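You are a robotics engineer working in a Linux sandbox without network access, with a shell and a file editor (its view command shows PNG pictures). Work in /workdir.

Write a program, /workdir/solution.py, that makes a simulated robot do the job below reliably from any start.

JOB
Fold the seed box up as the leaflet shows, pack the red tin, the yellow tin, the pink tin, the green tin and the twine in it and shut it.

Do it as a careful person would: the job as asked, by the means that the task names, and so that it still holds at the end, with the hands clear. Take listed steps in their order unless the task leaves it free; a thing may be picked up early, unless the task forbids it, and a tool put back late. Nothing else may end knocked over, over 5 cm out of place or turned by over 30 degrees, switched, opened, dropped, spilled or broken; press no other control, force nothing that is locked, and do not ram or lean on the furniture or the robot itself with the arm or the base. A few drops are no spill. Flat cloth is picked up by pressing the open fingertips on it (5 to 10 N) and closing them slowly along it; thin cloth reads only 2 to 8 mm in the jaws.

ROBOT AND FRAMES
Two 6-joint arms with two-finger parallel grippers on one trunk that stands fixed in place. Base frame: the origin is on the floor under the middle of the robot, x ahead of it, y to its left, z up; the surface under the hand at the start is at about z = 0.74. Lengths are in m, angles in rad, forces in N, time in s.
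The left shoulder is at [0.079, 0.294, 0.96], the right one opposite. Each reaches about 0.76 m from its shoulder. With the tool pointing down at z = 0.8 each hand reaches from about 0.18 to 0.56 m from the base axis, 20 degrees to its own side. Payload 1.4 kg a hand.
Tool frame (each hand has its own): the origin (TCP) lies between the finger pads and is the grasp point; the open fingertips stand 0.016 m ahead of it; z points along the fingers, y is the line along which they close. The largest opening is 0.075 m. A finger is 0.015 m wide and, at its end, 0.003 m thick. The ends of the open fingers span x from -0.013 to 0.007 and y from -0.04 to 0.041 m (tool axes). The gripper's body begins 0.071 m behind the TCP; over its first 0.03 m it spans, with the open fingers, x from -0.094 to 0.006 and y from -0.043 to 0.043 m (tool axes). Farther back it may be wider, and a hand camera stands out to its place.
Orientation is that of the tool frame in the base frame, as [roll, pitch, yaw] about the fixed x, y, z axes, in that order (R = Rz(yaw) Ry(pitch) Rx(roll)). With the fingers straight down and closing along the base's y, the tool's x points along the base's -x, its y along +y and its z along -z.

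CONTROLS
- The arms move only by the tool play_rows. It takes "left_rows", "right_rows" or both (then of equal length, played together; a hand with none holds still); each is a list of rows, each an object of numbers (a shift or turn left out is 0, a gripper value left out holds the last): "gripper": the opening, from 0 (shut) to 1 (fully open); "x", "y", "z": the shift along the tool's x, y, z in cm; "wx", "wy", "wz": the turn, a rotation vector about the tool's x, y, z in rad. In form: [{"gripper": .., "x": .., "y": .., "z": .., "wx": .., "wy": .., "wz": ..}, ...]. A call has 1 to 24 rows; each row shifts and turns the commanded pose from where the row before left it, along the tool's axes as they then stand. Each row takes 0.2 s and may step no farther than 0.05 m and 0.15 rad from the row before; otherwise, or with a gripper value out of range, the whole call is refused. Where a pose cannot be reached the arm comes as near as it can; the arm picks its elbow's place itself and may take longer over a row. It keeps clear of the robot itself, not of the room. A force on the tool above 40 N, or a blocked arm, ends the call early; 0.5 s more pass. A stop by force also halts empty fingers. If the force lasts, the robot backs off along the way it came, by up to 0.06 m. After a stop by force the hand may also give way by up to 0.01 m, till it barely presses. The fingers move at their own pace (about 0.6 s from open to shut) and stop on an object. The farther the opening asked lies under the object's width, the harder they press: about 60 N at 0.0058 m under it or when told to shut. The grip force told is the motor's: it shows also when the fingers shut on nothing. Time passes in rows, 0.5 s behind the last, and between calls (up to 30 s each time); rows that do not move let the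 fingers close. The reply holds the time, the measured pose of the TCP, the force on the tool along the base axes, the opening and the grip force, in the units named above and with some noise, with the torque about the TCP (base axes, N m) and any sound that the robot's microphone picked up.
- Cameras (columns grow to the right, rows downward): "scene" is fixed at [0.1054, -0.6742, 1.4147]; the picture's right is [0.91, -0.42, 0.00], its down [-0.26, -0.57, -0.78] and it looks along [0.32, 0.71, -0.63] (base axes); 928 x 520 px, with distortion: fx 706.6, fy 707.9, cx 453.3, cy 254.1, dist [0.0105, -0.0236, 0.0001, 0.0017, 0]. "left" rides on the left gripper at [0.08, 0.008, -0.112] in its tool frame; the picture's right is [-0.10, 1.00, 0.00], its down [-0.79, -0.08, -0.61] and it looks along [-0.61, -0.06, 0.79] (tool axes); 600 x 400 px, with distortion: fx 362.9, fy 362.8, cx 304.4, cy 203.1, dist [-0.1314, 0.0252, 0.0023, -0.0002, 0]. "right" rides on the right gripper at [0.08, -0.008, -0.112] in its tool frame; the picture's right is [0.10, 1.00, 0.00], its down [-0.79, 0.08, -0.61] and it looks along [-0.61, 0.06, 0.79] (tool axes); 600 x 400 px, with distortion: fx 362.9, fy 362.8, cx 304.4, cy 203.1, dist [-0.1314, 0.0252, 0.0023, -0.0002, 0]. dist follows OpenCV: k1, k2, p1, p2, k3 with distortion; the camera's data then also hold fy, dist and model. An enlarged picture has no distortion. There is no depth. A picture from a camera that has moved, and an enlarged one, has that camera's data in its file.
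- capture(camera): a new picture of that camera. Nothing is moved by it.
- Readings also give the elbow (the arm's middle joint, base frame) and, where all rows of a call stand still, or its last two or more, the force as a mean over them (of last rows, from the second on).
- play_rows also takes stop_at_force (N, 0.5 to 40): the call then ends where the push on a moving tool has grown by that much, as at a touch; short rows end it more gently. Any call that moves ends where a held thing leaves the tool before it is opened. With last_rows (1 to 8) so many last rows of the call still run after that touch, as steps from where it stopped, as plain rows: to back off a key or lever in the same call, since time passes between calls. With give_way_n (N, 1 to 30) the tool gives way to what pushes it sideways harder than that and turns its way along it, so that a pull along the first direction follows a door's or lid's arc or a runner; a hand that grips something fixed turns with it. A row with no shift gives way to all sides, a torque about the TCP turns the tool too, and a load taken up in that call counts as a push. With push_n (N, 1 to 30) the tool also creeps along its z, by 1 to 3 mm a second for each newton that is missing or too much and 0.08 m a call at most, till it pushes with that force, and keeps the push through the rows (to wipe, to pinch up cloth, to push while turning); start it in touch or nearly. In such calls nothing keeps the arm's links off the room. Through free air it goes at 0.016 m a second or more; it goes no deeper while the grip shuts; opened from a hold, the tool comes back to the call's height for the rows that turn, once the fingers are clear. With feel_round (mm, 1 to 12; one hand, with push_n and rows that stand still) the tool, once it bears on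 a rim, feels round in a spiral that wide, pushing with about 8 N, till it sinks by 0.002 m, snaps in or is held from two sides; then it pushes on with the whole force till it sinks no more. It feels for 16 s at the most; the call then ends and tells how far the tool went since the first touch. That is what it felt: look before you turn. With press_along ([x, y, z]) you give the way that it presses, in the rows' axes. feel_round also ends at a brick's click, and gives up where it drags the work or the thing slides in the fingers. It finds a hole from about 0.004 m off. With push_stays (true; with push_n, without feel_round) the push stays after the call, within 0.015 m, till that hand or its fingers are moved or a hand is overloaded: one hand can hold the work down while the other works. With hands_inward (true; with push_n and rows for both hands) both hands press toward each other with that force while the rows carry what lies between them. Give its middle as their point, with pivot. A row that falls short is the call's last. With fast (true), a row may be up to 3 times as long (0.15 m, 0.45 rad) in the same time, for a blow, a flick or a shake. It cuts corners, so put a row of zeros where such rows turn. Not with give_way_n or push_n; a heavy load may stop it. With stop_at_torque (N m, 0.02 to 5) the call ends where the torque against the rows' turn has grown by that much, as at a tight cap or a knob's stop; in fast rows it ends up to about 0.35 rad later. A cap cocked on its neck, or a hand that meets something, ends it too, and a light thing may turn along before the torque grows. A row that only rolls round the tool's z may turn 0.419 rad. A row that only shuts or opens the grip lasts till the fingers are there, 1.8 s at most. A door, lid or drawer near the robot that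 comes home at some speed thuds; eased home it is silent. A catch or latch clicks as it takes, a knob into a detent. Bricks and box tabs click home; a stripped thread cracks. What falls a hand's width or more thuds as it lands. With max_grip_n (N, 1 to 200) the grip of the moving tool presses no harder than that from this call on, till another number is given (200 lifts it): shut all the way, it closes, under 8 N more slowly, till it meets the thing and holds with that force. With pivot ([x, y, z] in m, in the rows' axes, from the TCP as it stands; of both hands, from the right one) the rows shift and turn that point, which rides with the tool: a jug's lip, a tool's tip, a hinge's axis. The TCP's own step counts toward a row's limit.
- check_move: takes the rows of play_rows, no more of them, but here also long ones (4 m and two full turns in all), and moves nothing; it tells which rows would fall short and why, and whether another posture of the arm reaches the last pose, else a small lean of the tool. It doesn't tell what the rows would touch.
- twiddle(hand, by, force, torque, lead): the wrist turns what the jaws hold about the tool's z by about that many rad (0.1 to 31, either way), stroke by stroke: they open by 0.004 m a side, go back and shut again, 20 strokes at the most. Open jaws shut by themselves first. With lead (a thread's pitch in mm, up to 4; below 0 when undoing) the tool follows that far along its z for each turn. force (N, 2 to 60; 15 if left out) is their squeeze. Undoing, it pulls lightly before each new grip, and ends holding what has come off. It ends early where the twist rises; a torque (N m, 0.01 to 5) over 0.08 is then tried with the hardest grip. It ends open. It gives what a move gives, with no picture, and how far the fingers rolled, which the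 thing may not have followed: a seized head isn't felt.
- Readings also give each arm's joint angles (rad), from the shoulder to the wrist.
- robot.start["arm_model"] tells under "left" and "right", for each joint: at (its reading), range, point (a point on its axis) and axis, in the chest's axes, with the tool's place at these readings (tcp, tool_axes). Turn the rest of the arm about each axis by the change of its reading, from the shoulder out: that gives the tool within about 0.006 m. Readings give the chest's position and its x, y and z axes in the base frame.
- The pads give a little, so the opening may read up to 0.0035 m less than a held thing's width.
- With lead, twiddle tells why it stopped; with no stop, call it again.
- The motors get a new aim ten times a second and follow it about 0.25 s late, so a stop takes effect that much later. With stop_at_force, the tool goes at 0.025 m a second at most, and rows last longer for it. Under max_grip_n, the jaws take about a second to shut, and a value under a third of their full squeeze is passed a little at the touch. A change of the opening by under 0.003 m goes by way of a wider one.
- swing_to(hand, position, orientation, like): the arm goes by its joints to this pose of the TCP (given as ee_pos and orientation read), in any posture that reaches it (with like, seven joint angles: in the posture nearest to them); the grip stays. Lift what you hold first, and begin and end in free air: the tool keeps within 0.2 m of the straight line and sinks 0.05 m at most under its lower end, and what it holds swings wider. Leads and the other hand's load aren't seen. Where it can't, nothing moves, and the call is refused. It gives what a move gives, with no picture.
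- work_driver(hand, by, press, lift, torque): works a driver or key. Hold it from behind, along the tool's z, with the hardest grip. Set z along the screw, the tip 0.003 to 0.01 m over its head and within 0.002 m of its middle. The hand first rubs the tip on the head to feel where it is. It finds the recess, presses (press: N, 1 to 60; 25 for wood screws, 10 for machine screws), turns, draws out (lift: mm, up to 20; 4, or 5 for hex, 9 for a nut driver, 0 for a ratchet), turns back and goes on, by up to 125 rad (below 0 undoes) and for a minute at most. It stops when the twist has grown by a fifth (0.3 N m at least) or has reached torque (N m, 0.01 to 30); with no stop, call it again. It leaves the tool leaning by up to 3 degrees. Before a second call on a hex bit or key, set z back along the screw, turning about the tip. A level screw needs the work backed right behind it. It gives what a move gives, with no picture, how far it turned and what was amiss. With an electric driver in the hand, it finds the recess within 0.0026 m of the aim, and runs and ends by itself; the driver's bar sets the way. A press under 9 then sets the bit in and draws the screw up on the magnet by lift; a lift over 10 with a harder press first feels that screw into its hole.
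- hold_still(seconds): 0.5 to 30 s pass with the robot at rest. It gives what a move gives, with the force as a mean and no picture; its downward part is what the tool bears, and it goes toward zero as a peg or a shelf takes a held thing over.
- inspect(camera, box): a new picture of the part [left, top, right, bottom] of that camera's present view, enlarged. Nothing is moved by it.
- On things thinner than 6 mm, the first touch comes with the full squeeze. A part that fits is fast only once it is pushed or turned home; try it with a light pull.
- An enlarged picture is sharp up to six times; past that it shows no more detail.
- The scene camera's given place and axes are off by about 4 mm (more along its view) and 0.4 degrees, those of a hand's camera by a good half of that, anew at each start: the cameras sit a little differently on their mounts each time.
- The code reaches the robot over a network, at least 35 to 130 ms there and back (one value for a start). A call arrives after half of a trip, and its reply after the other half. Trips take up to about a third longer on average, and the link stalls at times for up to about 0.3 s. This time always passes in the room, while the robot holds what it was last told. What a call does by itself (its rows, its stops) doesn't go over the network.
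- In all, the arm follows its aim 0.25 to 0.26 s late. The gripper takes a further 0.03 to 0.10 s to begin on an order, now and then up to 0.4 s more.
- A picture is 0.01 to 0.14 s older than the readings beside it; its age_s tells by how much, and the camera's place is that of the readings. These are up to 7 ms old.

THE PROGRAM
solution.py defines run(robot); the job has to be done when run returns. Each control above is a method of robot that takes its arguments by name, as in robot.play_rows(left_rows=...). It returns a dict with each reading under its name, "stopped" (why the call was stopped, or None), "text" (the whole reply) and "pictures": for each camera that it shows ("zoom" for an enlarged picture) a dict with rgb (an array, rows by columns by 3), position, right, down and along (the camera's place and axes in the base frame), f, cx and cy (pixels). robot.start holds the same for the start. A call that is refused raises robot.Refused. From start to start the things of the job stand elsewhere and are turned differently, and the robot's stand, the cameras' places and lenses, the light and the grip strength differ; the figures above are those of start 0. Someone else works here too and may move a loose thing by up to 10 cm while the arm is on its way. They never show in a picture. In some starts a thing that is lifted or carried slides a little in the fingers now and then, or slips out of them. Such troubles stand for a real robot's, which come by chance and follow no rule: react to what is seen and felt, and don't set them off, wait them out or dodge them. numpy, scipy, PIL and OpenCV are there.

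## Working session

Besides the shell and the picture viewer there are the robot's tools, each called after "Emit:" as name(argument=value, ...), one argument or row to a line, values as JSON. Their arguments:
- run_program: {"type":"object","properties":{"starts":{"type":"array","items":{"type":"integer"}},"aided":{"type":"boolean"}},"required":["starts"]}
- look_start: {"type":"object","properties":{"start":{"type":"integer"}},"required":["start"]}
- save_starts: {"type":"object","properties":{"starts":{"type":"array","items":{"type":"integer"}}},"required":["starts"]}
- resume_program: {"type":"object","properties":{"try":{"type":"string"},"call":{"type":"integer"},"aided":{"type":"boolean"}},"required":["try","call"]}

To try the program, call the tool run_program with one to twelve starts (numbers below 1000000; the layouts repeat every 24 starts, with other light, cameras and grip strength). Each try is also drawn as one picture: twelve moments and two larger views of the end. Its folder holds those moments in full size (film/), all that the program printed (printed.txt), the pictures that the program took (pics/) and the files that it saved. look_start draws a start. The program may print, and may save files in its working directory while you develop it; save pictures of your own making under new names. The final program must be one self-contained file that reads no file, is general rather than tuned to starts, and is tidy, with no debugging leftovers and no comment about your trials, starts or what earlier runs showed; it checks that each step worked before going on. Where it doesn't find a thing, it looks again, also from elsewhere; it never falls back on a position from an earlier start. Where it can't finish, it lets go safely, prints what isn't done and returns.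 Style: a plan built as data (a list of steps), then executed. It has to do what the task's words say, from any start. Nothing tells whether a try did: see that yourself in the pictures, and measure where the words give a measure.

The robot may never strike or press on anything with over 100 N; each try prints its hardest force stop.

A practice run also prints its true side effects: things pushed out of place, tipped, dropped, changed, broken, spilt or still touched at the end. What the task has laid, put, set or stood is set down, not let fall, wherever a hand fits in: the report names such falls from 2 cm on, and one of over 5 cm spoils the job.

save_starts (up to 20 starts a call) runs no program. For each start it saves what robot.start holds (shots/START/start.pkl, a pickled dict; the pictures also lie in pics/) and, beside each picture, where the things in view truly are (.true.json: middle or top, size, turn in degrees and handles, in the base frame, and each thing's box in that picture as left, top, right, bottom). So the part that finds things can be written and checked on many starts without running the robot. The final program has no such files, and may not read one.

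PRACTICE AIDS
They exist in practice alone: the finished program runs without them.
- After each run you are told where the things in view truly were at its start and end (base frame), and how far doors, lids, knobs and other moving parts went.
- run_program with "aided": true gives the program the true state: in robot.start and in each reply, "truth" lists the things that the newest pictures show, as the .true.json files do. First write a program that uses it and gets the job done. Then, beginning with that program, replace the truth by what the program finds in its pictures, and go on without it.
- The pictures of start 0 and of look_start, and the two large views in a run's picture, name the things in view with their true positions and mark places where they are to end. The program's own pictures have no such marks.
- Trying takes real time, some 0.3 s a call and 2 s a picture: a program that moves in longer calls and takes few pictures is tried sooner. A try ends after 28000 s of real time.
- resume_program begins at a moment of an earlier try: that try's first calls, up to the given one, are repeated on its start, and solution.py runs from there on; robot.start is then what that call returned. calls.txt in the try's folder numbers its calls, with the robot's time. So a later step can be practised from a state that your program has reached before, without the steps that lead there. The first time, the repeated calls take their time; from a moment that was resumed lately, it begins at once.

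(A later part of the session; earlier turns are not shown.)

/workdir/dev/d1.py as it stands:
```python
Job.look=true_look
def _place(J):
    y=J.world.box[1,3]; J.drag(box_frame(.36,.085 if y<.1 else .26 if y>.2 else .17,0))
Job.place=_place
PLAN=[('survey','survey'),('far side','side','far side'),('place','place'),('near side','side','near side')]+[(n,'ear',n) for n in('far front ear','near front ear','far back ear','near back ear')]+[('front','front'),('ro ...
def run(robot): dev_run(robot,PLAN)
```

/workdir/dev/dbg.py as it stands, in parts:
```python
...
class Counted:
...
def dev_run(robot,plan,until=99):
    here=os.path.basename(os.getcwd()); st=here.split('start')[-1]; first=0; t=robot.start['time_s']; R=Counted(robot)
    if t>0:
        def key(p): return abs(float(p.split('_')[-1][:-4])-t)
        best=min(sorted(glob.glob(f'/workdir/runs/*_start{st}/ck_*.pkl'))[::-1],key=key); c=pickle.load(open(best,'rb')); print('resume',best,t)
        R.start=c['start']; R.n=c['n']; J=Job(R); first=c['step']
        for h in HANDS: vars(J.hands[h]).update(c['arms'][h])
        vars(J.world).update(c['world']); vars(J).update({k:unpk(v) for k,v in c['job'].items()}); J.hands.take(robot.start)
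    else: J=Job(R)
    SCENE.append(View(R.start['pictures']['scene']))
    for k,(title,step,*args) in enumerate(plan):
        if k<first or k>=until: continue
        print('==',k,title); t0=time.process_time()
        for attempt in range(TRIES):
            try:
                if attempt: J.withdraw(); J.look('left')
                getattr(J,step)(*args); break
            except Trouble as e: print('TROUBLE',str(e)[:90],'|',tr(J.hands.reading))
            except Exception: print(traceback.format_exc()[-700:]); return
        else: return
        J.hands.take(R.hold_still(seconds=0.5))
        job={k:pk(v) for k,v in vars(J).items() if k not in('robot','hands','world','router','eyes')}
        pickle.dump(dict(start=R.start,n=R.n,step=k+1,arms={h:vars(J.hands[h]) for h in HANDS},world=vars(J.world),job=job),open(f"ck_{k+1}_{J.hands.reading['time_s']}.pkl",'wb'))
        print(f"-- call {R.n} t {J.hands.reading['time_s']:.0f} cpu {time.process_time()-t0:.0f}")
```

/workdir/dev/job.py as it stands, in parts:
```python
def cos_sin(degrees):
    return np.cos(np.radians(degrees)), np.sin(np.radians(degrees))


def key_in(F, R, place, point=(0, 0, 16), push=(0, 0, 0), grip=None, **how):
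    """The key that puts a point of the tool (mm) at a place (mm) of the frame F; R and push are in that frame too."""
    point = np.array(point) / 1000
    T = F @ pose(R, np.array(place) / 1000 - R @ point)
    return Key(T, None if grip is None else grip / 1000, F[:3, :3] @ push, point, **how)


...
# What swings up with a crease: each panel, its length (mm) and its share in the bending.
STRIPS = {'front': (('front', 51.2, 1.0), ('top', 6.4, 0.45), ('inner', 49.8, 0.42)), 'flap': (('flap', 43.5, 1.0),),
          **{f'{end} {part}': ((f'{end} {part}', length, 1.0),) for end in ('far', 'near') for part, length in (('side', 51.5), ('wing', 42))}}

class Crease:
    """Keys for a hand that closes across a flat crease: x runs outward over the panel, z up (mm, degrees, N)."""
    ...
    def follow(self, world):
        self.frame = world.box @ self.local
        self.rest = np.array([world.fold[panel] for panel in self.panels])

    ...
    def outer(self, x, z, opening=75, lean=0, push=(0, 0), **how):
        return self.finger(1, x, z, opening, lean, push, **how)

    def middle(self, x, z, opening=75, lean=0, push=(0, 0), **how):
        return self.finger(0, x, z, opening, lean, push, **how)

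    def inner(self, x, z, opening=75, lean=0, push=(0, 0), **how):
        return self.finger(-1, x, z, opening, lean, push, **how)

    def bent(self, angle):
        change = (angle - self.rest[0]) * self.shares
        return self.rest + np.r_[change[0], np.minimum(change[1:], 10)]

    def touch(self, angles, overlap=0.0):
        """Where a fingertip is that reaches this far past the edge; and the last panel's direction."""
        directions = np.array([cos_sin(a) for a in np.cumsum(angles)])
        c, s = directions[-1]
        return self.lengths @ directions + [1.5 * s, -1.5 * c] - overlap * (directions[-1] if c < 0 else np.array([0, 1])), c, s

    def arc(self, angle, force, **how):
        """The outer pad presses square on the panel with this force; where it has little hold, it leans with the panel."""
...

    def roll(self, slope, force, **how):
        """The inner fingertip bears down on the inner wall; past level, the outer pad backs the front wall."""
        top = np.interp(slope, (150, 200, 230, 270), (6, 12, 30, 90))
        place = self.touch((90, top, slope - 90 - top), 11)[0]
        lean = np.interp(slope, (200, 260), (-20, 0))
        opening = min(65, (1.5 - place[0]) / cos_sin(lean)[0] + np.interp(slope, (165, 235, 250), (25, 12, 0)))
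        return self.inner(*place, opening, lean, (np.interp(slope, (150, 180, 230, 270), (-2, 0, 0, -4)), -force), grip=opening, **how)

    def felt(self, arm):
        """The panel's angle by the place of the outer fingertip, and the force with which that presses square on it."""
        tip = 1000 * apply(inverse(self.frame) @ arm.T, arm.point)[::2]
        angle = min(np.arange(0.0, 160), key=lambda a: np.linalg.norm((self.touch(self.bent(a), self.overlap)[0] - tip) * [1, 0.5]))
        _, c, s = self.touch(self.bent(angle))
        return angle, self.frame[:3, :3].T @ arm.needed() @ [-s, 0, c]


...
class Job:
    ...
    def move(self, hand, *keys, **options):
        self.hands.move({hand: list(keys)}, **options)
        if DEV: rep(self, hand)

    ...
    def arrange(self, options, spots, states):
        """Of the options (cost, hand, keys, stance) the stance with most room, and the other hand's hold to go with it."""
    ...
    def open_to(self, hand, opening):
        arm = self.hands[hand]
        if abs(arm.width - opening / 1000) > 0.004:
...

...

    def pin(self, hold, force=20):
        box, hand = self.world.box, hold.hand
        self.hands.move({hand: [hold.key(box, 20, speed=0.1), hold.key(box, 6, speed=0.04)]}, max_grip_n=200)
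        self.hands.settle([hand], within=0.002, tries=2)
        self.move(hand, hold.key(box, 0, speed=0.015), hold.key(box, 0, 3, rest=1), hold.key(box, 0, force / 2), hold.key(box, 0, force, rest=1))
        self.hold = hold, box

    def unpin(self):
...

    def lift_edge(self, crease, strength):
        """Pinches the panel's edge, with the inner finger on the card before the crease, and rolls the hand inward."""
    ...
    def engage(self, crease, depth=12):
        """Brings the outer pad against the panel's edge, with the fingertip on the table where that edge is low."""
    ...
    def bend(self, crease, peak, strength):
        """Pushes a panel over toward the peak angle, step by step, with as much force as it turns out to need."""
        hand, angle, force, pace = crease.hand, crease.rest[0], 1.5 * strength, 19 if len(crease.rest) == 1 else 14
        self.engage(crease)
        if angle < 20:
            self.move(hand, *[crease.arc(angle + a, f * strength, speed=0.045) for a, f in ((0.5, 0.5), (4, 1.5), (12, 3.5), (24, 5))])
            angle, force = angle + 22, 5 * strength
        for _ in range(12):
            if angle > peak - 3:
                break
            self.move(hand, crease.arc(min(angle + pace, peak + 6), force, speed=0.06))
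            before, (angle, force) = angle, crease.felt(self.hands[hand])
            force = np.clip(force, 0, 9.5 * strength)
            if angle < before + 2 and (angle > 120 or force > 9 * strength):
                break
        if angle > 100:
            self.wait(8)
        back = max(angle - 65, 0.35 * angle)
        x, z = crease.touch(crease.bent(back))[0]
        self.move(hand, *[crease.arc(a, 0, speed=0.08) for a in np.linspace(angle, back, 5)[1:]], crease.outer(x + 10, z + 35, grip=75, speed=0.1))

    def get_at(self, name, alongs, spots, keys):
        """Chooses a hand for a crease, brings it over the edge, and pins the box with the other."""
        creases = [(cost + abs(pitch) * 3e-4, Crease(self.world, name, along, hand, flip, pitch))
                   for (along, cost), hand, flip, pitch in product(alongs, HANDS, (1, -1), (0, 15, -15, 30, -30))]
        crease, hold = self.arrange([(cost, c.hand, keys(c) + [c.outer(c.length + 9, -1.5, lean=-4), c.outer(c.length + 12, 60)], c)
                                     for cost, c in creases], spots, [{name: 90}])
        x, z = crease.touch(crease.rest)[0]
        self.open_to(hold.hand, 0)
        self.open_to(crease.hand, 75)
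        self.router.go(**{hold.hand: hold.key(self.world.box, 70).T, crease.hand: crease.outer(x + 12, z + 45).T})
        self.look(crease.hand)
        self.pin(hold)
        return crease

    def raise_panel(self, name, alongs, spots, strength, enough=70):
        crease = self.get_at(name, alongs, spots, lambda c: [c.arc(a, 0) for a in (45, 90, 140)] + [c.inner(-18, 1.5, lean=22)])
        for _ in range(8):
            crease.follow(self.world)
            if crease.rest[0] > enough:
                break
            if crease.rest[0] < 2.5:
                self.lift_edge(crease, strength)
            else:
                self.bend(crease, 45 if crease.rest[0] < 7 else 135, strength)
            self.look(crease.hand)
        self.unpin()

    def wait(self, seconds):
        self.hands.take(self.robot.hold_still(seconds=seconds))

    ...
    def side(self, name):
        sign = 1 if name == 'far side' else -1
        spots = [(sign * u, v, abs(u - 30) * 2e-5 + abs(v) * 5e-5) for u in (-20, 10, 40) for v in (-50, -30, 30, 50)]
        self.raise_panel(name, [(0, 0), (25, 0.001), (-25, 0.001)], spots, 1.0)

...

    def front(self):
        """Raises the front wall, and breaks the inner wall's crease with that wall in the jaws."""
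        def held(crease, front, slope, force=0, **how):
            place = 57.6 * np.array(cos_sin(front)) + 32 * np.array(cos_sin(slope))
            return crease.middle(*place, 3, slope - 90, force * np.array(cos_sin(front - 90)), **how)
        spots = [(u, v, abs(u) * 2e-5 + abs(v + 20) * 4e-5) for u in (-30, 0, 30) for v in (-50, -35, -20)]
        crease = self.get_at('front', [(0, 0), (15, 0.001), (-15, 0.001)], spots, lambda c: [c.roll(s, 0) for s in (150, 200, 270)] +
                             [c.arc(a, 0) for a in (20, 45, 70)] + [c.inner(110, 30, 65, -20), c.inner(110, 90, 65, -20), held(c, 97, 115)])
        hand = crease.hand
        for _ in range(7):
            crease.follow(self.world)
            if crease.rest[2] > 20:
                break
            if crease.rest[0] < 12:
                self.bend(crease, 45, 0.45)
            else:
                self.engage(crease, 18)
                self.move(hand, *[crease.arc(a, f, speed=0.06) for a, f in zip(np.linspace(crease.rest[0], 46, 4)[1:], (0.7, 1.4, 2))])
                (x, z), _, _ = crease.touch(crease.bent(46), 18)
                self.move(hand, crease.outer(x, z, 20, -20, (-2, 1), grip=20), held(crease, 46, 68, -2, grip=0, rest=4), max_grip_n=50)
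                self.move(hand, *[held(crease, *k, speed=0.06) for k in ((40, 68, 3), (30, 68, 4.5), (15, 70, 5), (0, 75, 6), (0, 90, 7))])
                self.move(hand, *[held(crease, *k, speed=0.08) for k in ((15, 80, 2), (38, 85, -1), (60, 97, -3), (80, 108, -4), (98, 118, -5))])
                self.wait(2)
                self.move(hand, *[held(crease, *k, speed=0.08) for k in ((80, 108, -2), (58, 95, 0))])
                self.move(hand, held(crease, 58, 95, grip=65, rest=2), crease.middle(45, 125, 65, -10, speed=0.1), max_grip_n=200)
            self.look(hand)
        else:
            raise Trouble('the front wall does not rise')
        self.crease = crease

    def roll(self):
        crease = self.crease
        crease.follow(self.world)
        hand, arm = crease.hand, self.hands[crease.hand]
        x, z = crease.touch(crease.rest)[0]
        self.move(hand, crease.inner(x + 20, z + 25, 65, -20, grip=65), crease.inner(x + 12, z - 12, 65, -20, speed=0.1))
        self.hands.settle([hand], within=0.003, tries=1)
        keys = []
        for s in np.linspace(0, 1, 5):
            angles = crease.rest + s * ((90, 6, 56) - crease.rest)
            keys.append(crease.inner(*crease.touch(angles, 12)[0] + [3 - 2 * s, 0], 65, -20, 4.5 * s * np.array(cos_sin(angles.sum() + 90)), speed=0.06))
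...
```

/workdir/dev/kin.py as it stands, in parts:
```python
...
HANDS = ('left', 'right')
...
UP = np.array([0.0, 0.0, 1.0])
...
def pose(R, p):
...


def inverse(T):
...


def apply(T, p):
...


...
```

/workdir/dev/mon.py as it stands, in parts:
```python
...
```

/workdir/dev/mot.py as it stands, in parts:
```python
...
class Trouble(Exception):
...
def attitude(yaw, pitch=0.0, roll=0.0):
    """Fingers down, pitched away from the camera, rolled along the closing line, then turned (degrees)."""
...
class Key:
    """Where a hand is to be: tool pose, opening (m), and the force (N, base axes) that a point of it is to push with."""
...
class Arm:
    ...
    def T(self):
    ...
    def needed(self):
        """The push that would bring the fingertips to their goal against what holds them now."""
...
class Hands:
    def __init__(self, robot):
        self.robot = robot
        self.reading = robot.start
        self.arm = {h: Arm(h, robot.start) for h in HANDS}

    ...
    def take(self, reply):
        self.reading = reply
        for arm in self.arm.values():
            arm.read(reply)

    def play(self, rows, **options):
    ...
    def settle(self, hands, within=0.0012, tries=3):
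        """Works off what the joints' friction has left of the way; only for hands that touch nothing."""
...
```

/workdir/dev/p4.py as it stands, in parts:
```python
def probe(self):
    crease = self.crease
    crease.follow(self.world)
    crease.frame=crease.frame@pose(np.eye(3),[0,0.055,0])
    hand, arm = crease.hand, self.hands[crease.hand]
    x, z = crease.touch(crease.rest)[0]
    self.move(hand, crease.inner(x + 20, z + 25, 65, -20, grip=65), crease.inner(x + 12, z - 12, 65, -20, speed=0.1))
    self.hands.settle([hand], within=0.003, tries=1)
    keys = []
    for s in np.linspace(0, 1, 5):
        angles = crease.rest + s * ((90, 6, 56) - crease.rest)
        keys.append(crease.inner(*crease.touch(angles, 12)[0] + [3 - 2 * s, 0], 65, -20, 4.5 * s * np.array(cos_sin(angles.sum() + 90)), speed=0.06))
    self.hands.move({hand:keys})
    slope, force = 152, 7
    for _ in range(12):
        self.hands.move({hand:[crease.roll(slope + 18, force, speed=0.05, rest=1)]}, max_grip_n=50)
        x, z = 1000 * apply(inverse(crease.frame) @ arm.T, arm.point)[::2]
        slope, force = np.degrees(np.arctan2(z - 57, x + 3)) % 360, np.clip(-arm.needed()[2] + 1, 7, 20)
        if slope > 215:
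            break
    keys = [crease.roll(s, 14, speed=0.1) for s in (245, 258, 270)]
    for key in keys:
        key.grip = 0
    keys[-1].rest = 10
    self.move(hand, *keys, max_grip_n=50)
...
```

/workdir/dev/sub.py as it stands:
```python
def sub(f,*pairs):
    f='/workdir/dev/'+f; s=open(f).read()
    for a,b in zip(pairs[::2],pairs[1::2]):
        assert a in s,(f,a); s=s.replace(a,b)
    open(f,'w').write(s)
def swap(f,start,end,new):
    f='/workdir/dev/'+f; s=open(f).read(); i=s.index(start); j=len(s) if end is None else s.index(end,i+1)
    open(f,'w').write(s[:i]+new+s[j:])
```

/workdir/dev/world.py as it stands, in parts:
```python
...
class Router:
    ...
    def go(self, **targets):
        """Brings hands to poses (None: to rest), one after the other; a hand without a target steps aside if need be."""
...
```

```bash
cd /workdir; A=1 N=60 dev/lg 036 5; python3 dev/mon.py 036_start5 zoom 0 2 2
```

```text
## 5
resume /workdir/runs/024_start5/ck_8_366.9.pkl 371.7
== 8 probe
look box 364 83 1 FBE=78 NBE=78 FS=80 NS=81
5.2
[384]h12 R -1 -86 55 e -1 -1 -4 w75 n 0 0 2 | 
[385]h6 R -1 -86 52 e -1 -1 -1 w75 n 0 0 0 | box 365 83 1 FS=81
[386]h0 R -1 -87 51 e -1 -2 3 w75 n 0 0 -1 | box 365 84 1 FS=83
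[387]f5 R -2 -86 49 e -2 -1 2 w75 n 0 0 -6 | 
[388]f10 R -2 -87 48 e -2 -2 0 w74 n 0 0 -10 | NBE=76 FBE=75 NS=82
[389]f18 R -3 -100 41 e -3 -15 -6 w74 n 0 3 -16 | box 365 83 1 tilt 5 back=5 NBE=64 FBE=61 NS=87 FS=90
[391]up R 3 -88 83 e 3 -3 -5 w75 n -1 1 2 | box 366 84 1 back=0 FBE=64 NBE=65 FS=80 NS=81
3.0
[395]h12 R -1 -86 61 e -1 -1 2 w75 n 0 0 -1 | 
[396]h6 R 0 -84 58 e 0 1 5 w75 n 0 0 -2 | 
[397]h0 R 0 -85 52 e 0 0 5 w75 n 0 0 -2 | 
[398]f5 R -1 -85 51 e -1 0 3 w75 n 0 0 -6 | 
[399]f10 R -1 -90 46 e -1 -5 -2 w75 n 0 1 -9 | box 366 84 1 tilt 1 FBE=58 NBE=58 FS=84 NS=85
[400]f18 R -3 -92 39 e -3 -7 -9 w74 n 0 1 -15 | box 366 90 1 tilt 6 back=6 NBE=51 FBE=52 NS=88 FS=88
[402]up R 2 -87 90 e 2 -2 3 w75 n -1 1 -1 | box 366 91 1 back=-0 FBE=62 NBE=62 FS=80 NS=81
-- call 238 t 403 cpu 0
2
```

View /tmp/a.png

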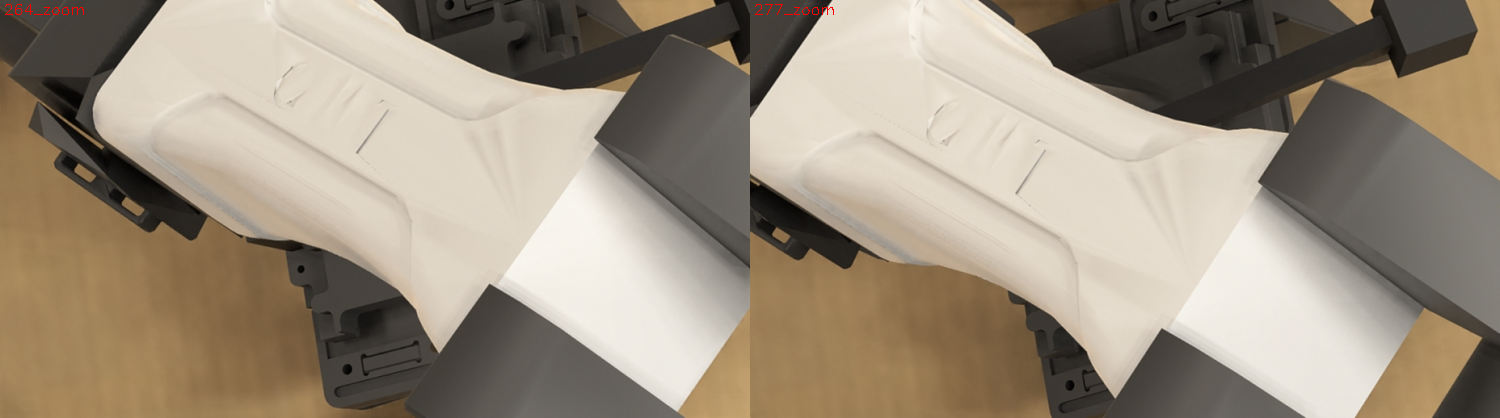

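```bash
cd /workdir; grep -o "passed its limit.*" runs/035_start5/calls.txt | cut -c1-400; tail -3 runs/035_start5/calls.txt | cut -c1-300; cd dev; python3 - <<'EOF'
import sys; sys.path.insert(0,'/workdir/dev')
from sub import *
sub('p4.py',"    x, z = crease.touch(crease.rest)[0]\n","    x, z = crease.touch(crease.rest)[0]\n    self.move('right',self.hold[0].key(self.hold[1],0,9))\n")
sub('dbg.py',"str(e)[:90]","str(e)[:200]")
EOF
./mk d1 p4
```

```text
259 442.3 s play_rows
260 443.7 s play_rows
261 444.9 s play_rows
```

Emit:
resume_program(
  try="030_start5",
  call=251,
  aided=true,
)

```text
start 5: the program ran to its end; ended at 480 s after 29 calls; force stops 0; side effects: swap box is still touched; swap box front is still touched; swap box inner is still touched; swap box roll is still touched; picture: runs/037_start5/film.png
truly, at the start (base frame, m): seed box middle [0.358, 0.067, 0.741], turned 172.0 degrees; red tin middle [0.574, -0.141, 0.755], turned 143.0 degrees; seed box inside top [0.357, 0.065, 0.743], turned 172.0 degrees; yellow tin middle [0.582, -0.076, 0.755], turned 160.0 degrees; pink tin middle [0.59, -0.01, 0.755], turned 177.0 degrees; green tin middle [0.598, 0.055, 0.755], turned -166.0 degrees; twine middle [0.606, 0.121, 0.756], turned 83.0 degrees; seed box front wall middle [0.371, 0.168, 0.741], turned to -0.0 degrees (shut 90.0, open 0.0); seed box wall top middle [0.375, 0.197, 0.741], turned to -0.0 degrees (shut 90.0, open 0.0); seed box inner wall middle [0.379, 0.225, 0.741], turned to -0.0 degrees (shut 90.0, open 0.0); seed box right front ear middle [0.25, 0.185, 0.741], turned to -0.0 degrees (shut 90.0, open 0.0); red sock middle [0.314, -0.519, 0.767]; seed box left front ear middle [0.492, 0.153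, 0.741], turned to -0.0 degrees (shut 90.0, open 0.0); seed box right side middle [0.237, 0.083, 0.741], turned to 0.0 degrees (shut 90.0, open 0.0); dark wooden tray middle [0.378, -0.515, 0.76], turned -90.0 degrees; seed box left side middle [0.479, 0.051, 0.741], turned to 0.0 degrees (shut 90.0, open 0.0)
truly, at the end (base frame, m): seed box middle [0.364, 0.085, 0.741], turned -179.0 degrees; red tin middle [0.574, -0.141, 0.755], turned 143.0 degrees; seed box inside top [0.365, 0.083, 0.743], turned -179.0 degrees; yellow tin middle [0.582, -0.076, 0.755], turned 160.0 degrees; pink tin middle [0.59, -0.01, 0.755], turned 177.0 degrees; green tin middle [0.598, 0.055, 0.755], turned -166.0 degrees; twine middle [0.606, 0.121, 0.756], turned 83.0 degrees; seed box right front ear middle [0.296, 0.157, 0.767], turned to 89.6 degrees (shut 90.0, open 0.0); seed box back wall middle [0.366, -0.018, 0.741], turned to 0.0 degrees (shut 90.0, open 0.0); seed box front wall middle [0.364, 0.162, 0.767], turned to 89.5 degrees (shut 90.0, open 0.0); seed box inner wall middle [0.364, 0.155, 0.767], turned to 88.3 degrees (shut 90.0, open 0.0); seed box wall top middle [0.364, 0.158, 0.792], turned to 92.2 degrees (shut 90.0, open 0.0); seed box right back ear middle [0.297, 0.005, 0.767], turned to 78.0 degrees (shut 90.0, open 0.0); seed box left back ear middle [0.434, 0.006, 0.767], turned to 77.7 degrees (shut 90.0, open 0.0); seed box right side middle [0.268, 0.084, 0.767], turned to 89.5 degrees (shut 90.0, open 0.0); seed box left front ear middle [0.431, 0.159, 0.767], turned to 89.6 degrees (shut 90.0, open 0.0)
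truly, parts that move: seed box front wall turns from 90 (shut) to 0 (open) degrees: -0 at the start, -0 to 91.9 on the way, 89.5 at the end; seed box wall top turns from 90 (shut) to 0 (open) degrees: -0 at the start, -0 to 92.2 on the way, 92.2 at the end; seed box inner wall turns from 90 (shut) to 0 (open) degrees: -0 at the start, -0 to 123.7 on the way, 88.3 at the end; seed box right front ear turns from 90 (shut) to 0 (open) degrees: -0 at the start, -0 to 97.6 on the way, 89.6 at the end; seed box left front ear turns from 90 (shut) to 0 (open) degrees: -0 at the start, -0 to 90.1 on the way, 89.6 at the end; seed box right side turns from 90 (shut) to 0 (open) degrees: 0 at the start, 0 to 89.5 on the way, 89.5 at the end; seed box left side turns from 90 (shut) to 0 (open) degrees: 0 at the start, 0 to 87.6 on the way, 87.6 at the end; seed box back wall turns from 90 (shut) to 0 (open) degrees: 0.2 at the start, -0.1 to 0.3 on the way, 0 at the end
```

```bash
cd /workdir; A=1 N=60 dev/lg 037 5
```

```text
## 5
resume /workdir/runs/030_start5/ck_9_431.5.pkl 431.1
== 9 probe
[432] R 0 -53 -1 e 0 -2 -2 w0 n 0 0 -8 | box 364 84 1 inner=34 NBE=78 FBE=78 NS=75 FS=75 front=50 FFE=78
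[434] L -55 131 81 e 0 0 -1 w65 n 0 0 0 | NFE=77
[449] L -55 63 23 e 0 -6 10 w17 n 0 -4 -21 | NFE=90 inner=118 top=43 front=90 NS=86 FS=86
-- call 264 t 450 cpu 0
== 10 probe2
[451]loose L -54 73 21 e 1 -1 4 w10 n 0 0 -6 | inner=121 top=56 NS=88 FS=88
      90.5 56.4 120.7 87.6 87.6 90.0
[453]pitch L 67 74 60 e 3 1 6 w10 n 0 -1 -13 | box 364 85 1 top=58 FFE=90
      90.5 58.5 119.7 87.8 0.0 90.0
[455]f26 L 66 74 57 e 2 1 2 w10 n 0 0 -27 | inner=104 top=76
      89.8 76.0 104.2 88.6 0.0 89.6
[460]wait L 65 74 56 e 2 1 2 w10 n 0 0 -27 | inner=100 top=80 NS=89 heard: click, click
      89.6 80.4 100.0 88.8 0.0 89.6
[461]o L 64 76 55 e 0 2 1 w18 n 0 -1 -27 | inner=96 top=83
      90.5 82.6 96.5 89.0 0.0 90.1
[464]c L 65 73 55 e 1 0 1 w9 n 0 0 -27 | inner=95 top=85
      89.5 85.4 95.1 89.0 0.0 89.6
[465]o L 64 76 55 e 0 2 1 w18 n 0 -1 -26 | inner=92 top=87
      90.5 87.2 92.0 89.1 0.0 90.1
[468]c L 64 74 55 e 0 0 1 w10 n 0 0 -26 | top=88
      89.5 88.5 91.0 89.2 0.0 89.6
[469]o L 64 76 55 e 0 2 0 w18 n 0 -1 -26 | 
      90.4 88.6 91.0 89.2 0.0 89.9
[472]c L 64 74 55 e 0 0 0 w9 n 0 0 -26 | 
      89.5 89.2 91.3 89.2 0.0 89.6
[473]in L 66 69 55 e 2 10 1 w10 n -1 -3 -27 | inner=90 top=91
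      90.5 90.7 89.9 89.3 0.0 90.0
[474]out L 64 79 54 e 1 -8 1 w11 n 0 3 -26 | 
      89.4 90.4 89.6 89.3 0.0 89.6
[476]in L 67 71 55 e 3 11 1 w11 n -1 -4 -27 | box 364 85 1 tilt 1 inner=88 top=92
      90.5 92.1 88.4 89.5 0.0 90.0
[477]out L 65 79 54 e 1 -8 1 w11 n 0 3 -26 | box 364 85 1
      89.4 91.6 88.4 89.5 0.0 89.6
[479]mid L 65 74 55 e 1 1 0 w10 n 0 0 -26 | 
      89.5 92.2 88.3 89.5 0.0 89.6
-- call 280 t 480 cpu 0
```

```bash
cd /workdir/dev; python3 - <<'EOF'
import sys; sys.path.insert(0,'/workdir/dev')
from sub import *
swap('job.py',"    def get_at(self","    def wait(self",'''    def creases(self, name, alongs, pitches=(0, 15, -15, 30, -30), flips=(1, -1)):
        return [(abs(along - alongs[0]) * 4e-5 + abs(pitch) * 3e-4, Crease(self.world, name, along, hand, flip, pitch))
                for along, hand, flip, pitch in product(alongs, HANDS, flips, pitches)]

    def get_at(self, creases, keys, spots, states, force=20):
        """Chooses among the ways to work at a crease, brings that hand to its first key, and pins the box with the other."""
        crease, hold = self.arrange([(cost, c.hand, keys(c), c) for cost, c in creases], spots, states)
        self.open_to(hold.hand, 0)
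        self.open_to(crease.hand, 75)
        self.router.go(**{hold.hand: hold.key(self.world.box, 70).T, crease.hand: keys(crease)[0].T})
        self.look(crease.hand)
        self.pin(hold, force)
        return crease

    def raise_panel(self, name, alongs, spots, strength, enough=70):
        crease = self.get_at(self.creases(name, alongs), lambda c: c.approach() + [c.arc(a, 0) for a in (45, 90, 140)] + [c.inner(-18, 1.5, lean=22)],
                             spots, [{name: 90}])
        for _ in range(8):
            crease.follow(self.world)
            if crease.rest[0] > enough:
                break
            if crease.rest[0] < 2.5:
                self.lift_edge(crease, strength)
            else:
                self.bend(crease, 45 if crease.rest[0] < 7 else 135, strength)
            self.look(crease.hand)
        else:
            raise Trouble(f'the {name} does not stay up')
        self.unpin()

''')
sub('job.py',"self.raise_panel(name, [(0, 0), (25, 0.001), (-25, 0.001)], spots, 1.0)","self.raise_panel(name, (0, 25, -25), spots, 1.0)",
"    def roll(self, slope, force, **how):",'''    def approach(self):
        (x, z), _, _ = self.touch(self.rest)
        return [self.outer(x + 12, z + 45), self.outer(x + 9, max(z - 14, -1.5), lean=-4)]

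    def held(self, front, slope, force=0, **how):
        """The jaws hold the inner wall at this slope, with the front wall at its angle and pushed outward."""
        place = 57.6 * np.array(cos_sin(front)) + 32 * np.array(cos_sin(slope))
        return self.middle(*place, 3, slope - 90, force * np.array(cos_sin(front - 90)), **how)

    def palm(self, force, height=0, **how):
        """The hand, pitched along the rolled wall between its fingers, bears on that wall's top with its heel."""
        R = attitude(-90 * self.flip, -27)
        key = key_in(self.frame, R, np.array([-3.2, 0, 17]) - height * R[:, 2], push=(0, 0, -force), **how)
        key.point = np.array([-0.094, 0, -0.071])
        return key

    def roll(self, slope, force, **how):''',
"'flap': (('flap', 43.5, 1.0),),","'flap': (('flap', 43.5, 1.0),),\n          'back': (('back', 51.2, 1.0), ('lid', 143.2, 0.7)),")
swap('job.py',"    def front(self):",None,'''    def front(self):
        """Raises the front wall, and breaks the inner wall's crease with that wall in the jaws."""
        spots = [(u, v, abs(u) * 2e-5 + abs(v + 20) * 4e-5) for u in (-30, 0, 30) for v in (-50, -35, -20)]
        crease = self.get_at(self.creases('front', (0, 15, -15)), lambda c: c.approach() + [c.arc(20, 0), c.arc(45, 0), c.held(0, 90), c.held(98, 118)],
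                             spots, [{'front': 90}])
        hand = crease.hand
        for _ in range(7):
            crease.follow(self.world)
            if crease.rest[2] > 20 and crease.rest[0] > 35:
                break
            if crease.rest[0] < 12:
                self.bend(crease, 45, 0.45)
            else:
                self.engage(crease, 18)
                self.move(hand, *[crease.arc(a, f, speed=0.06) for a, f in zip(np.linspace(crease.rest[0], 46, 4)[1:], (0.7, 1.4, 2))])
                (x, z), _, _ = crease.touch(crease.bent(46), 18)
                slope = crease.bent(46).sum() + 2
                self.move(hand, crease.outer(x, z, 20, slope - 88, (-2, 1), grip=20), crease.held(46, slope, -2, grip=0, rest=4), max_grip_n=50)
                self.move(hand, *[crease.held(*k, speed=0.06) for k in ((40, slope, 3), (30, 68, 4.5), (15, 70, 5), (0, 75, 6), (0, 90, 7))])
                self.move(hand, *[crease.held(*k, speed=0.08) for k in ((15, 80, 2), (38, 85, -1), (60, 97, -3), (80, 108, -4), (98, 118, -5))])
                self.wait(2)
                self.move(hand, crease.held(80, 108, -2, speed=0.08), crease.held(58, 95, speed=0.08))
                self.move(hand, crease.held(58, 95, grip=65, rest=2), crease.middle(45, 125, 65, -10, speed=0.1), max_grip_n=200)
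            self.look(hand)
        else:
            raise Trouble('the front wall does not rise')
        self.unpin()

    def roll(self):
        """Rolls the inner wall over the ears, pinches it to the front wall and presses it down till its tabs click."""
        def behind(c, share, **how):
            angles = c.rest + share * ((90, 6, 56) - c.rest)
            place = c.touch(angles, 12)[0] + [3 - 2 * share, 0]
            return c.inner(*place, 65, -20, 4.5 * share * np.array(cos_sin(angles.sum() + 90)), grip=65, **how)

        def approach(c):
            x, z = c.touch(c.rest)[0]
            return [c.inner(x + 20, z + 25, 65, -20, grip=65), c.inner(x + 12, z - 12, 65, -20, speed=0.1)]
        creases = [c for flip in (1, -1) for c in self.creases('front', (-55 * flip, -40 * flip), (0,), (flip,))]
        spots = [(u, v, abs(u) * 2e-5 + abs(v + 20) * 4e-5) for u in (-30, 0, 30) for v in (-50, -35, -20)]
        crease = self.get_at(creases, lambda c: approach(c) + [c.roll(s, 0) for s in (150, 200, 270)] + [c.palm(0), c.palm(0, 60)], spots, [{'front': 90}], 10)
        crease.follow(self.world)
        hand, arm = crease.hand, self.hands[crease.hand]
        self.move(hand, *approach(crease))
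        self.hands.settle([hand], within=0.003, tries=1)
        self.move(hand, *[behind(crease, share, speed=0.06) for share in np.linspace(0, 1, 5)])
        slope, force = 152, 7
        for _ in range(16):
            self.move(hand, crease.roll(slope + 18, force, speed=0.05, rest=1), max_grip_n=50)
            x, z = 1000 * apply(inverse(crease.frame) @ arm.T, arm.point)[::2]
            slope, force = np.degrees(np.arctan2(z - 57, x + 3)) % 360, np.clip(-arm.needed()[2] + 1, 7, 19)
            if slope > 213:
                break
        else:
            raise Trouble('the inner wall does not go over the ears')
        keys = [crease.roll(s, 14, speed=0.1, rest=rest) for s, rest in ((245, 0), (258, 0), (270, 10))]
        for key in keys:
            key.grip = 0
        self.move(hand, *keys)
        self.move(hand, crease.middle(-3.2, 17, 9, push=(0, -3), rest=4), max_grip_n=7)
        self.hands.heard = ''
        self.move(hand, crease.palm(0, speed=0.08), crease.palm(10, rest=1), crease.palm(26, rest=8))
        for _ in range(5):
            if 'click' in self.hands.heard:
                break
            self.move(hand, crease.palm(27, grip=18, rest=3), max_grip_n=200)
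            self.move(hand, crease.palm(27, grip=0, rest=12), max_grip_n=9)
        self.move(hand, crease.palm(26, grip=18, rest=4), max_grip_n=200)
        self.move(hand, crease.palm(3, grip=45, rest=2), crease.palm(0, 60, speed=0.1))
        self.look(hand)
        self.unpin()

    def wing(self, name):
        sign = 1 if 'far' in name else -1
        spots = [(sign * u, v, abs(u - 30) * 2e-5 + abs(v + 215) * 5e-5) for u in (-20, 10, 40) for v in (-255, -240, -185, -165)]
        self.raise_panel(name, (-215, -200, -230), spots, 1.0)

    def flap(self):
        spots = [(u, v, abs(v + 235) * 2e-5 + abs(u) * 5e-5) for u in (-50, -30, 30, 50) for v in (-240, -210, -180)]
        self.raise_panel('flap', (0, 25, -25), spots, 1.1, 60)
''')
sub('mot.py',"        self.reading = reply\n","        self.reading = reply\n        self.heard += ''.join(line for line in reply['text'].split('\\n') if line.startswith('heard'))\n","self.reading = robot.start\n","self.reading, self.heard = robot.start, ''\n")
sub('d1.py',"('roll','roll')]","('roll','roll'),('far wing','wing','far wing'),('near wing','wing','near wing'),('flap','flap')]")
sub('job.py',"    def pin(self, hold, force=20):\n","    def pin(self, hold, force):\n")
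sub('job.py',"        crease, hold = self.arrange([(cost, c.hand, keys(c), c)","        self.unpin()\n        crease, hold = self.arrange([(cost, c.hand, keys(c), c)")
EOF
./mk d1; grep -n "heard" /workdir/runs/037_start5/log.txt; cat fake.py fakehook.py
```

```text
14:[460]wait L 65 74 56 e 2 1 2 w10 n 0 0 -27 | inner=100 top=80 NS=89 heard: click, click
import sys; sys.path.insert(0,'/workdir/dev')
import dv, numpy as np
from dv import *
class Fake:
    """Moves exactly as told; for catching slips of the pen and poses out of reach."""
    Refused=type('Refused',(Exception,),{})
    def __init__(s,i):
        s.start=dv.start(i); s.start['truth']=list(dv.truth(i).values()); s.r=dict(s.start); s.n=0
        s.T={h:pose(Rot.from_euler('xyz',s.r[h+'_orientation']).as_matrix(),s.r[h+'_ee_pos']) for h in HANDS}
    def play_rows(s,**k):
        s.r=dict(s.r); s.n+=1
        for h in HANDS:
            for row in k.get(h+'_rows',[]):
                s.T[h]=s.T[h]@pose(from_rotvec([row.get(a,0) for a in('wx','wy','wz')]),[row.get(a,0)/100 for a in 'xyz'])
                if 'gripper' in row: s.r[h+'_gripper_width']=max(row['gripper']*.075,0.055 if k.get('max_grip_n')==4 else 0)
            s.r[h+'_ee_pos']=s.T[h][:3,3].tolist(); s.r[h+'_orientation']=Rot.from_matrix(s.T[h][:3,:3]).as_euler('xyz').tolist()
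        s.r['time_s']+=0.6+0.2*max(len(k.get(h+'_rows',[])) for h in HANDS); return s.r
    def hold_still(s,seconds): return s.r
    def capture(s,camera): return s.r
    def inspect(s,camera,box): return dict(pictures={'zoom':s.start['pictures'][camera]})
if __name__=='__main__':
    os.makedirs('/tmp/f',exist_ok=True); os.chdir('/tmp/f'); os.system('rm -f *.pkl'); g={}; exec(compile(open('/workdir/solution.py').read(),'solution.py','exec'),g)
    g['keep']=lambda *a:None; g['rep']=lambda *a:None; g['pickle']=type('P',(),{'dump':lambda *a:None})
    def survey(J): J.world.box=g['true_box'](J.hands.reading)
    g['Job'].survey=survey
    exec(open('/workdir/dev/fakehook.py').read(),g)
    for i in sys.argv[1:]:
        f=Fake(int(i)); g['print']('#### start',i); g['run'](f)
    os.system('cat log.txt')
def _look(J,hand,*a,**k): pass
Job.look=_look
def _wrap(step,after):
    f=getattr(Job,step)
    def g(J,*a): r=f(J,*a); after(J,*a); return r
    setattr(Job,step,g)
def _name(c): return [k for k,p in PANELS.items() if np.allclose(np.cross(UP,p[2]),c.local[:3,0]) and abs((p[1]-c.local[:3,3])@c.local[:3,0])<1e-6 and not k.endswith(' ear')][0]
def _set(J,**k): J.world.fold.update(k)
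_wrap('lift_edge',lambda J,c,*a:_set(J,**{c.name:10}))
_wrap('bend',lambda J,c,*a:_set(J,**{c.name:79 if c.name!='front' else 30}))
_wrap('engage',lambda J,c,*a:a and _set(J,inner=42))
_wrap('ear',lambda J,n:_set(J,**{n:77}))
_wrap('front',lambda J:_set(J,front=90,top=90,inner=90,**{k:90 for k in('far side','near side','far front ear','near front ear')}))
```

Emit:
resume_program(
  try="030_start5",
  call=251,
  aided=true,
)

```text
start 5: the program ran to its end; ended at 697 s after 182 calls; force stops 0; side effects: swap box lid is still touched; picture: runs/038_start5/film.png
truly, at the start (base frame, m): seed box middle [0.358, 0.067, 0.741], turned 172.0 degrees; red tin middle [0.574, -0.141, 0.755], turned 143.0 degrees; seed box inside top [0.357, 0.065, 0.743], turned 172.0 degrees; yellow tin middle [0.582, -0.076, 0.755], turned 160.0 degrees; pink tin middle [0.59, -0.01, 0.755], turned 177.0 degrees; green tin middle [0.598, 0.055, 0.755], turned -166.0 degrees; twine middle [0.606, 0.121, 0.756], turned 83.0 degrees; seed box front wall middle [0.371, 0.168, 0.741], turned to -0.0 degrees (shut 90.0, open 0.0); seed box wall top middle [0.375, 0.197, 0.741], turned to -0.0 degrees (shut 90.0, open 0.0); seed box inner wall middle [0.379, 0.225, 0.741], turned to -0.0 degrees (shut 90.0, open 0.0); seed box right front ear middle [0.25, 0.185, 0.741], turned to -0.0 degrees (shut 90.0, open 0.0); red sock middle [0.314, -0.519, 0.767]; seed box left front ear middle [0.492, 0.153, 0.741], turned to -0.0 degrees (shut 90.0, open 0.0); seed box right side middle [0.237, 0.083, 0.741], turned to 0.0 degrees (shut 90.0, open 0.0); dark wooden tray middle [0.378, -0.515, 0.76], turned -90.0 degrees; seed box left side middle [0.479, 0.051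, 0.741], turned to 0.0 degrees (shut 90.0, open 0.0)
truly, at the end (base frame, m): seed box middle [0.331, 0.116, 0.742], turned -169.0 degrees; seed box inside top [0.332, 0.115, 0.743], turned -169.0 degrees; yellow tin middle [0.582, -0.076, 0.755], turned 160.0 degrees; pink tin middle [0.59, -0.01, 0.755], turned 177.0 degrees; green tin middle [0.598, 0.055, 0.755], turned -166.0 degrees; twine middle [0.606, 0.121, 0.756], turned 83.0 degrees; seed box lid middle [0.368, -0.08, 0.741], turned to 0.0 degrees (shut 90.0, open 0.0); seed box right lid wing middle [0.276, -0.1, 0.761], turned to 85.7 degrees (shut 90.0, open 0.0); seed box lid flap middle [0.385, -0.17, 0.744], turned to 5.8 degrees (shut 90.0, open 0.0); seed box back wall middle [0.35, 0.016, 0.741], turned to -0.1 degrees (shut 90.0, open 0.0); seed box right back ear middle [0.278, 0.026, 0.767], turned to 77.5 degrees (shut 90.0, open 0.0); seed box left lid wing middle [0.468, -0.064, 0.758], turned to 60.1 degrees (shut 90.0, open 0.0); seed box left back ear middle [0.414, 0.051, 0.767], turned to 77.2 degrees (shut 90.0, open 0.0); hand towel middle [0.39, -0.316, 0.76]; seed box right side middle [0.236, 0.099, 0.767], turned to 89.1 degrees (shut 90.0, open 0.0); seed box left side middle [0.427, 0.134, 0.767], turned to 89.1 degrees (shut 90.0, open 0.0)
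truly, parts that move: seed box front wall turns from 90 (shut) to 0 (open) degrees: -0 at the start, -0 to 91.8 on the way, 89.4 at the end; seed box wall top turns from 90 (shut) to 0 (open) degrees: -0 at the start, -0 to 89.8 on the way, 89.4 at the end; seed box inner wall turns from 90 (shut) to 0 (open) degrees: -0 at the start, -0 to 123.2 on the way, 89.8 at the end; seed box right front ear turns from 90 (shut) to 0 (open) degrees: -0 at the start, -0 to 97.4 on the way, 89.6 at the end; seed box left front ear turns from 90 (shut) to 0 (open) degrees: -0 at the start, -0 to 89.6 on the way, 89.6 at the end; seed box right side turns from 90 (shut) to 0 (open) degrees: 0 at the start, 0 to 89.3 on the way, 89.1 at the end; seed box left side turns from 90 (shut) to 0 (open) degrees: 0 at the start, 0 to 89.3 on the way, 89.1 at the end; seed box back wall turns from 90 (shut) to 0 (open) degrees: 0.2 at the start, -0.1 to 0.2 on the way, -0.1 at the end
```

```bash
cd /workdir; N=90 dev/lg 038 5
```

```text
## 5
resume /workdir/runs/030_start5/ck_9_431.5.pkl 431.1
== 9 roll
arrange 0.0152 {'name': 'front', 'along': -55, 'hand': 'left', 'flip': 1, 'pitch': 0, 'overlap': 12, 'length': 107.4} [0, -50] [ 0.   7.4 -6.7]
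look box 364 84 1 NBE=78 inner=34 FBE=78 NFE=77 front=50 NS=75
[446] R 3 -53 1 e 3 -3 -1 w0 n 0 1 -10 | FS=75
[449] L -58 44 72 e -3 0 -5 w65 n 0 0 -1 | NFE=96 top=6 inner=59 front=92
[450] L -58 43 66 e -3 5 1 w65 n 0 -3 -9 | inner=66 NS=76
[451] L -58 42 62 e -3 6 3 w65 n 0 -4 -15 | NFE=97 inner=73 FS=77
[452] L -58 43 57 e -3 6 4 w65 n 0 -4 -22 | inner=80 NS=78
[453] L -58 42 54 e -3 4 7 w62 n 0 -5 -26 | top=9 inner=82 FS=78
[454] L -58 42 53 e -3 3 9 w60 n 0 -5 -27 | top=10 NS=79
[456] L -58 42 50 e -3 3 8 w58 n 0 -4 -26 | inner=88 NS=80 FS=80
[457] L -58 42 45 e -3 2 7 w56 n 0 -3 -25 | NFE=95 top=9 inner=97 NS=81 FS=81
[458] L -59 38 26 e -4 -5 -8 w52 n 1 5 -11 | NFE=90 inner=114 front=90 top=14 NS=83 FS=83
[462] L -58 68 13 e -3 0 0 w8 n 0 -4 -14 | box 364 85 1 inner=123 top=56 NS=88 FS=88
[463] L -58 75 14 e -3 1 -3 w9 n 0 0 -0 | inner=121 top=58
[467] L 65 74 54 e -4 0 2 w10 n 1 0 -28 | box 367 86 0 inner=92 top=89 NS=89 FS=89 heard: click, click
[469] L 64 76 54 e -4 3 2 w18 n 1 -1 -28 | box 367 87 0 top=90 inner=89
[471] L 97 73 102 e 2 0 -3 w44 n -1 0 1 | box 367 86 0 FFE=90
-- call 277 t 474 cpu 1
== 10 far wing
arrange 0.0121 {'name': 'far wing', 'along': -230, 'hand': 'right', 'flip': 1, 'pitch': 0, 'overlap': 12, 'length': 42} [-20, -185] [ 5.  -2.9 -8.2]
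[498] R 104 -229 2 e 1 1 2 w75 n 0 0 -1 | box 367 87 0
[506] R 72 -230 1 e -2 0 -0 w56 n 0 0 -5 | FW=15
[508] R 146 -227 41 e -1 3 -4 w75 n 0 -1 2 | FW=12
[516] R 123 -230 14 e -4 0 -1 w75 n -5 0 2 | FW=34
[516] R 116 -230 23 e -2 0 -0 w75 n -5 0 1 | FW=49
[517] R 100 -230 32 e -4 0 0 w75 n -4 0 -1 | FW=73
[518] R 87 -231 34 e -1 -1 1 w75 n -3 0 -2 | FW=91
[519] R 84 -231 33 e 7 -1 4 w75 n -3 1 -4 | FW=96
[520] R 81 -231 30 e 7 -1 3 w75 n -4 0 -3 | FW=101
[521] R 78 -231 29 e 7 -1 3 w75 n -3 0 -5 | FW=108
[521] R 71 -231 23 e 2 -1 0 w75 n -3 0 -4 | FW=125
[532] R 120 -232 73 e 1 -2 -0 w75 n 0 0 0 | FW=75
-- call 316 t 535 cpu 2
== 11 near wing
arrange 0.0069 {'name': 'near wing', 'along': -230, 'hand': 'right', 'flip': -1, 'pitch': -30, 'overlap': 12, 'length': 42} [20, -185] [-0.  -3.4 -9.4]
look box 367 86 0
[568] R -66 -231 3 e -2 -1 2 w64 n 1 2 -8 | NW=10
[576] R -133 -229 16 e -5 1 1 w75 n 7 0 2 | NW=30
[577] R -125 -229 26 e -5 1 2 w75 n 6 0 0 | NW=47
[578] R -119 -229 30 e -7 1 1 w75 n 5 0 1 | NW=57
[579] R -105 -229 36 e 1 1 4 w75 n 5 1 -2 | NW=78
[580] R -91 -229 35 e 1 1 1 w75 n 4 -1 -1 | box 367 87 0 NW=98
[580] R -80 -229 32 e 0 1 -0 w75 n 3 -1 -1 | NW=118
[581] R -72 -229 25 e -2 1 -1 w75 n 2 -1 -2 | NW=138
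[582] R -70 -229 22 e -4 1 -1 w75 n 2 -2 -1 | NW=145
[593] R -117 -229 75 e 2 1 1 w75 n 0 0 -0 | box 367 86 0 NW=86
-- call 351 t 596 cpu 6
== 12 flap
arrange 0.0037 {'name': 'flap', 'along': 25, 'hand': 'right', 'flip': -1, 'pitch': -15, 'overlap': 12, 'length': 43.5} [-50, -180] [-0.  -7.4 -6.7]
[620] R 30 -256 1 e 5 -1 -0 w53 n -1 0 -6 | FW=60
[631] R 26 -257 1 e 1 -1 -0 w52 n 0 0 -6 | flap=5
[640] R 29 -279 19 e 4 31 3 w75 n 0 1 0 | box 361 92 2 flap=6
[650] R 27 -309 -0 e 2 5 1 w75 n 0 5 -4 | box 361 93 2
[651] R 28 -283 20 e 3 27 4 w75 n 0 1 -0 | box 356 97 4
[661] R 25 -281 17 e 0 29 2 w75 n 0 1 1 | box 349 103 6
[671] R 22 -281 14 e -3 29 -1 w75 n 1 1 2 | box 341 110 8
[682] R 28 -279 21 e 3 30 5 w75 n -1 1 -0 | box 336 113 9
[694] R 25 -278 19 e 0 31 3 w75 n 0 1 0 | box 331 116 11
TROUBLE the flap does not stay up | 
```

```bash
cd /workdir/dev; python3 - <<'EOF'
import sys; sys.path.insert(0,'/workdir/dev')
from sub import *
sub('job.py',"'flap': (('flap', 43.5, 1.0),),\n          'back': (('back', 51.2, 1.0), ('lid', 143.2, 0.7)),","\n          'back': (('back', 51.2, 1.0), ('lid', 143.2, 0.75), ('flap', 43.5, 0.2)),",
"np.arange(0.0, 160)","np.arange(0.0, 180)",
"def raise_panel(self, name, alongs, spots, strength, enough=70):","def raise_panel(self, name, alongs, spots, strength, peak, enough):",
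"45 if crease.rest[0] < 7 else 135, strength","45 if crease.rest[0] < 7 else peak, strength",
"for a in (45, 90, 140)]","for a in (45, 90, peak + 5)]",
"(0, 25, -25), spots, 1.0)","(0, 25, -25), spots, 1.0, 135, 70)",
"(-215, -200, -230), spots, 1.0)","(-215, -200, -230), spots, 1.0, 168, 80)",
"for v in (-255, -240, -185, -165)]","for v in (-255, -240, -185, -165, -145)]",
'''        """The jaws hold the inner wall at this slope, with the front wall at its angle and pushed outward."""
        place = 57.6 * np.array(cos_sin(front)) + 32 * np.array(cos_sin(slope))
        return self.middle(*place, 3, slope - 90, force * np.array(cos_sin(front - 90)), **how)''',
'''        """The jaws hold the last panel at this slope, with the others at their angle and pushed outward."""
        place = self.lengths[:-1].sum() * np.array(cos_sin(angle)) + (self.lengths[-1] - 18) * np.array(cos_sin(slope))
        return self.middle(*place, 3, slope - 90, force * np.array(cos_sin(angle - 90)), **how)''',"def held(self, front,","def held(self, angle,")
swap('job.py',"    def flap(self):",None,'''    def flap(self):
        """Lifts the lid by its flap, takes the flap in the jaws and lays the lid down again under it."""
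        spots = [(u, v, abs(u) * 2e-5 + abs(v + 50) * 4e-5) for u in (-30, 0, 30) for v in (-50, -20, 10)]
        crease = self.get_at(self.creases('back', (0, 25, -25)), lambda c: c.approach() + [c.arc(20, 0), c.arc(50, 0), c.held(57, 65), c.held(0, 90), c.held(0, 140)],
                             spots, [{'back': 60}])
        hand = crease.hand
        for _ in range(6):
            crease.follow(self.world)
            if crease.rest[2] > 60:
                break
            if crease.rest[0] < 7:
                self.bend(crease, 32, 0.2)
            else:
                self.engage(crease, 18)
                self.move(hand, *[crease.arc(a, f, speed=0.09) for a, f in zip(np.linspace(crease.rest[0], 50, 5)[1:], (0.3, 0.5, 0.7, 0.8))])
                (x, z), _, _ = crease.touch(crease.bent(50), 18)
                angle, slope = 50 + 0.74 * crease.bent(50)[1], crease.bent(50).sum()
                self.move(hand, crease.outer(x, z, 20, slope - 90, (-1, 0.5), grip=20), crease.held(angle, slope, -1, grip=0, rest=4), max_grip_n=50)
                self.move(hand, *[crease.held(*k, speed=0.1) for k in ((50, 70, 0.5), (38, 75, 1), (26, 80, 1.5), (14, 85, 1.5), (3, 90, 2))])
                self.move(hand, *[crease.held(*k, speed=0.1) for k in ((2, 110, 2), (1, 125, 2), (0, 140, 2))])
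                self.wait(3)
                self.move(hand, *[crease.held(*k, speed=0.1) for k in ((5, 115, 1), (15, 97, 0))])
                key = crease.held(15, 97, grip=50, rest=2)
                self.move(hand, key, Key(pose(key.T[:3, :3], key.T[:3, 3] + 0.06 * UP), speed=0.1), max_grip_n=200)
            self.look(hand)
        else:
            raise Trouble('the flap does not stay up')
        self.unpin()
''')
sub('job.py',"        self.move(hand, *[crease.arc(a, 0, speed=0.08) for a in np.linspace(angle, back, 5)[1:]]","        self.move(hand, *[crease.arc(a, 0, speed=0.08) for a in np.linspace(angle, back, 5)[1:]]")
EOF
./mk d1
```

```text
(no output)
```

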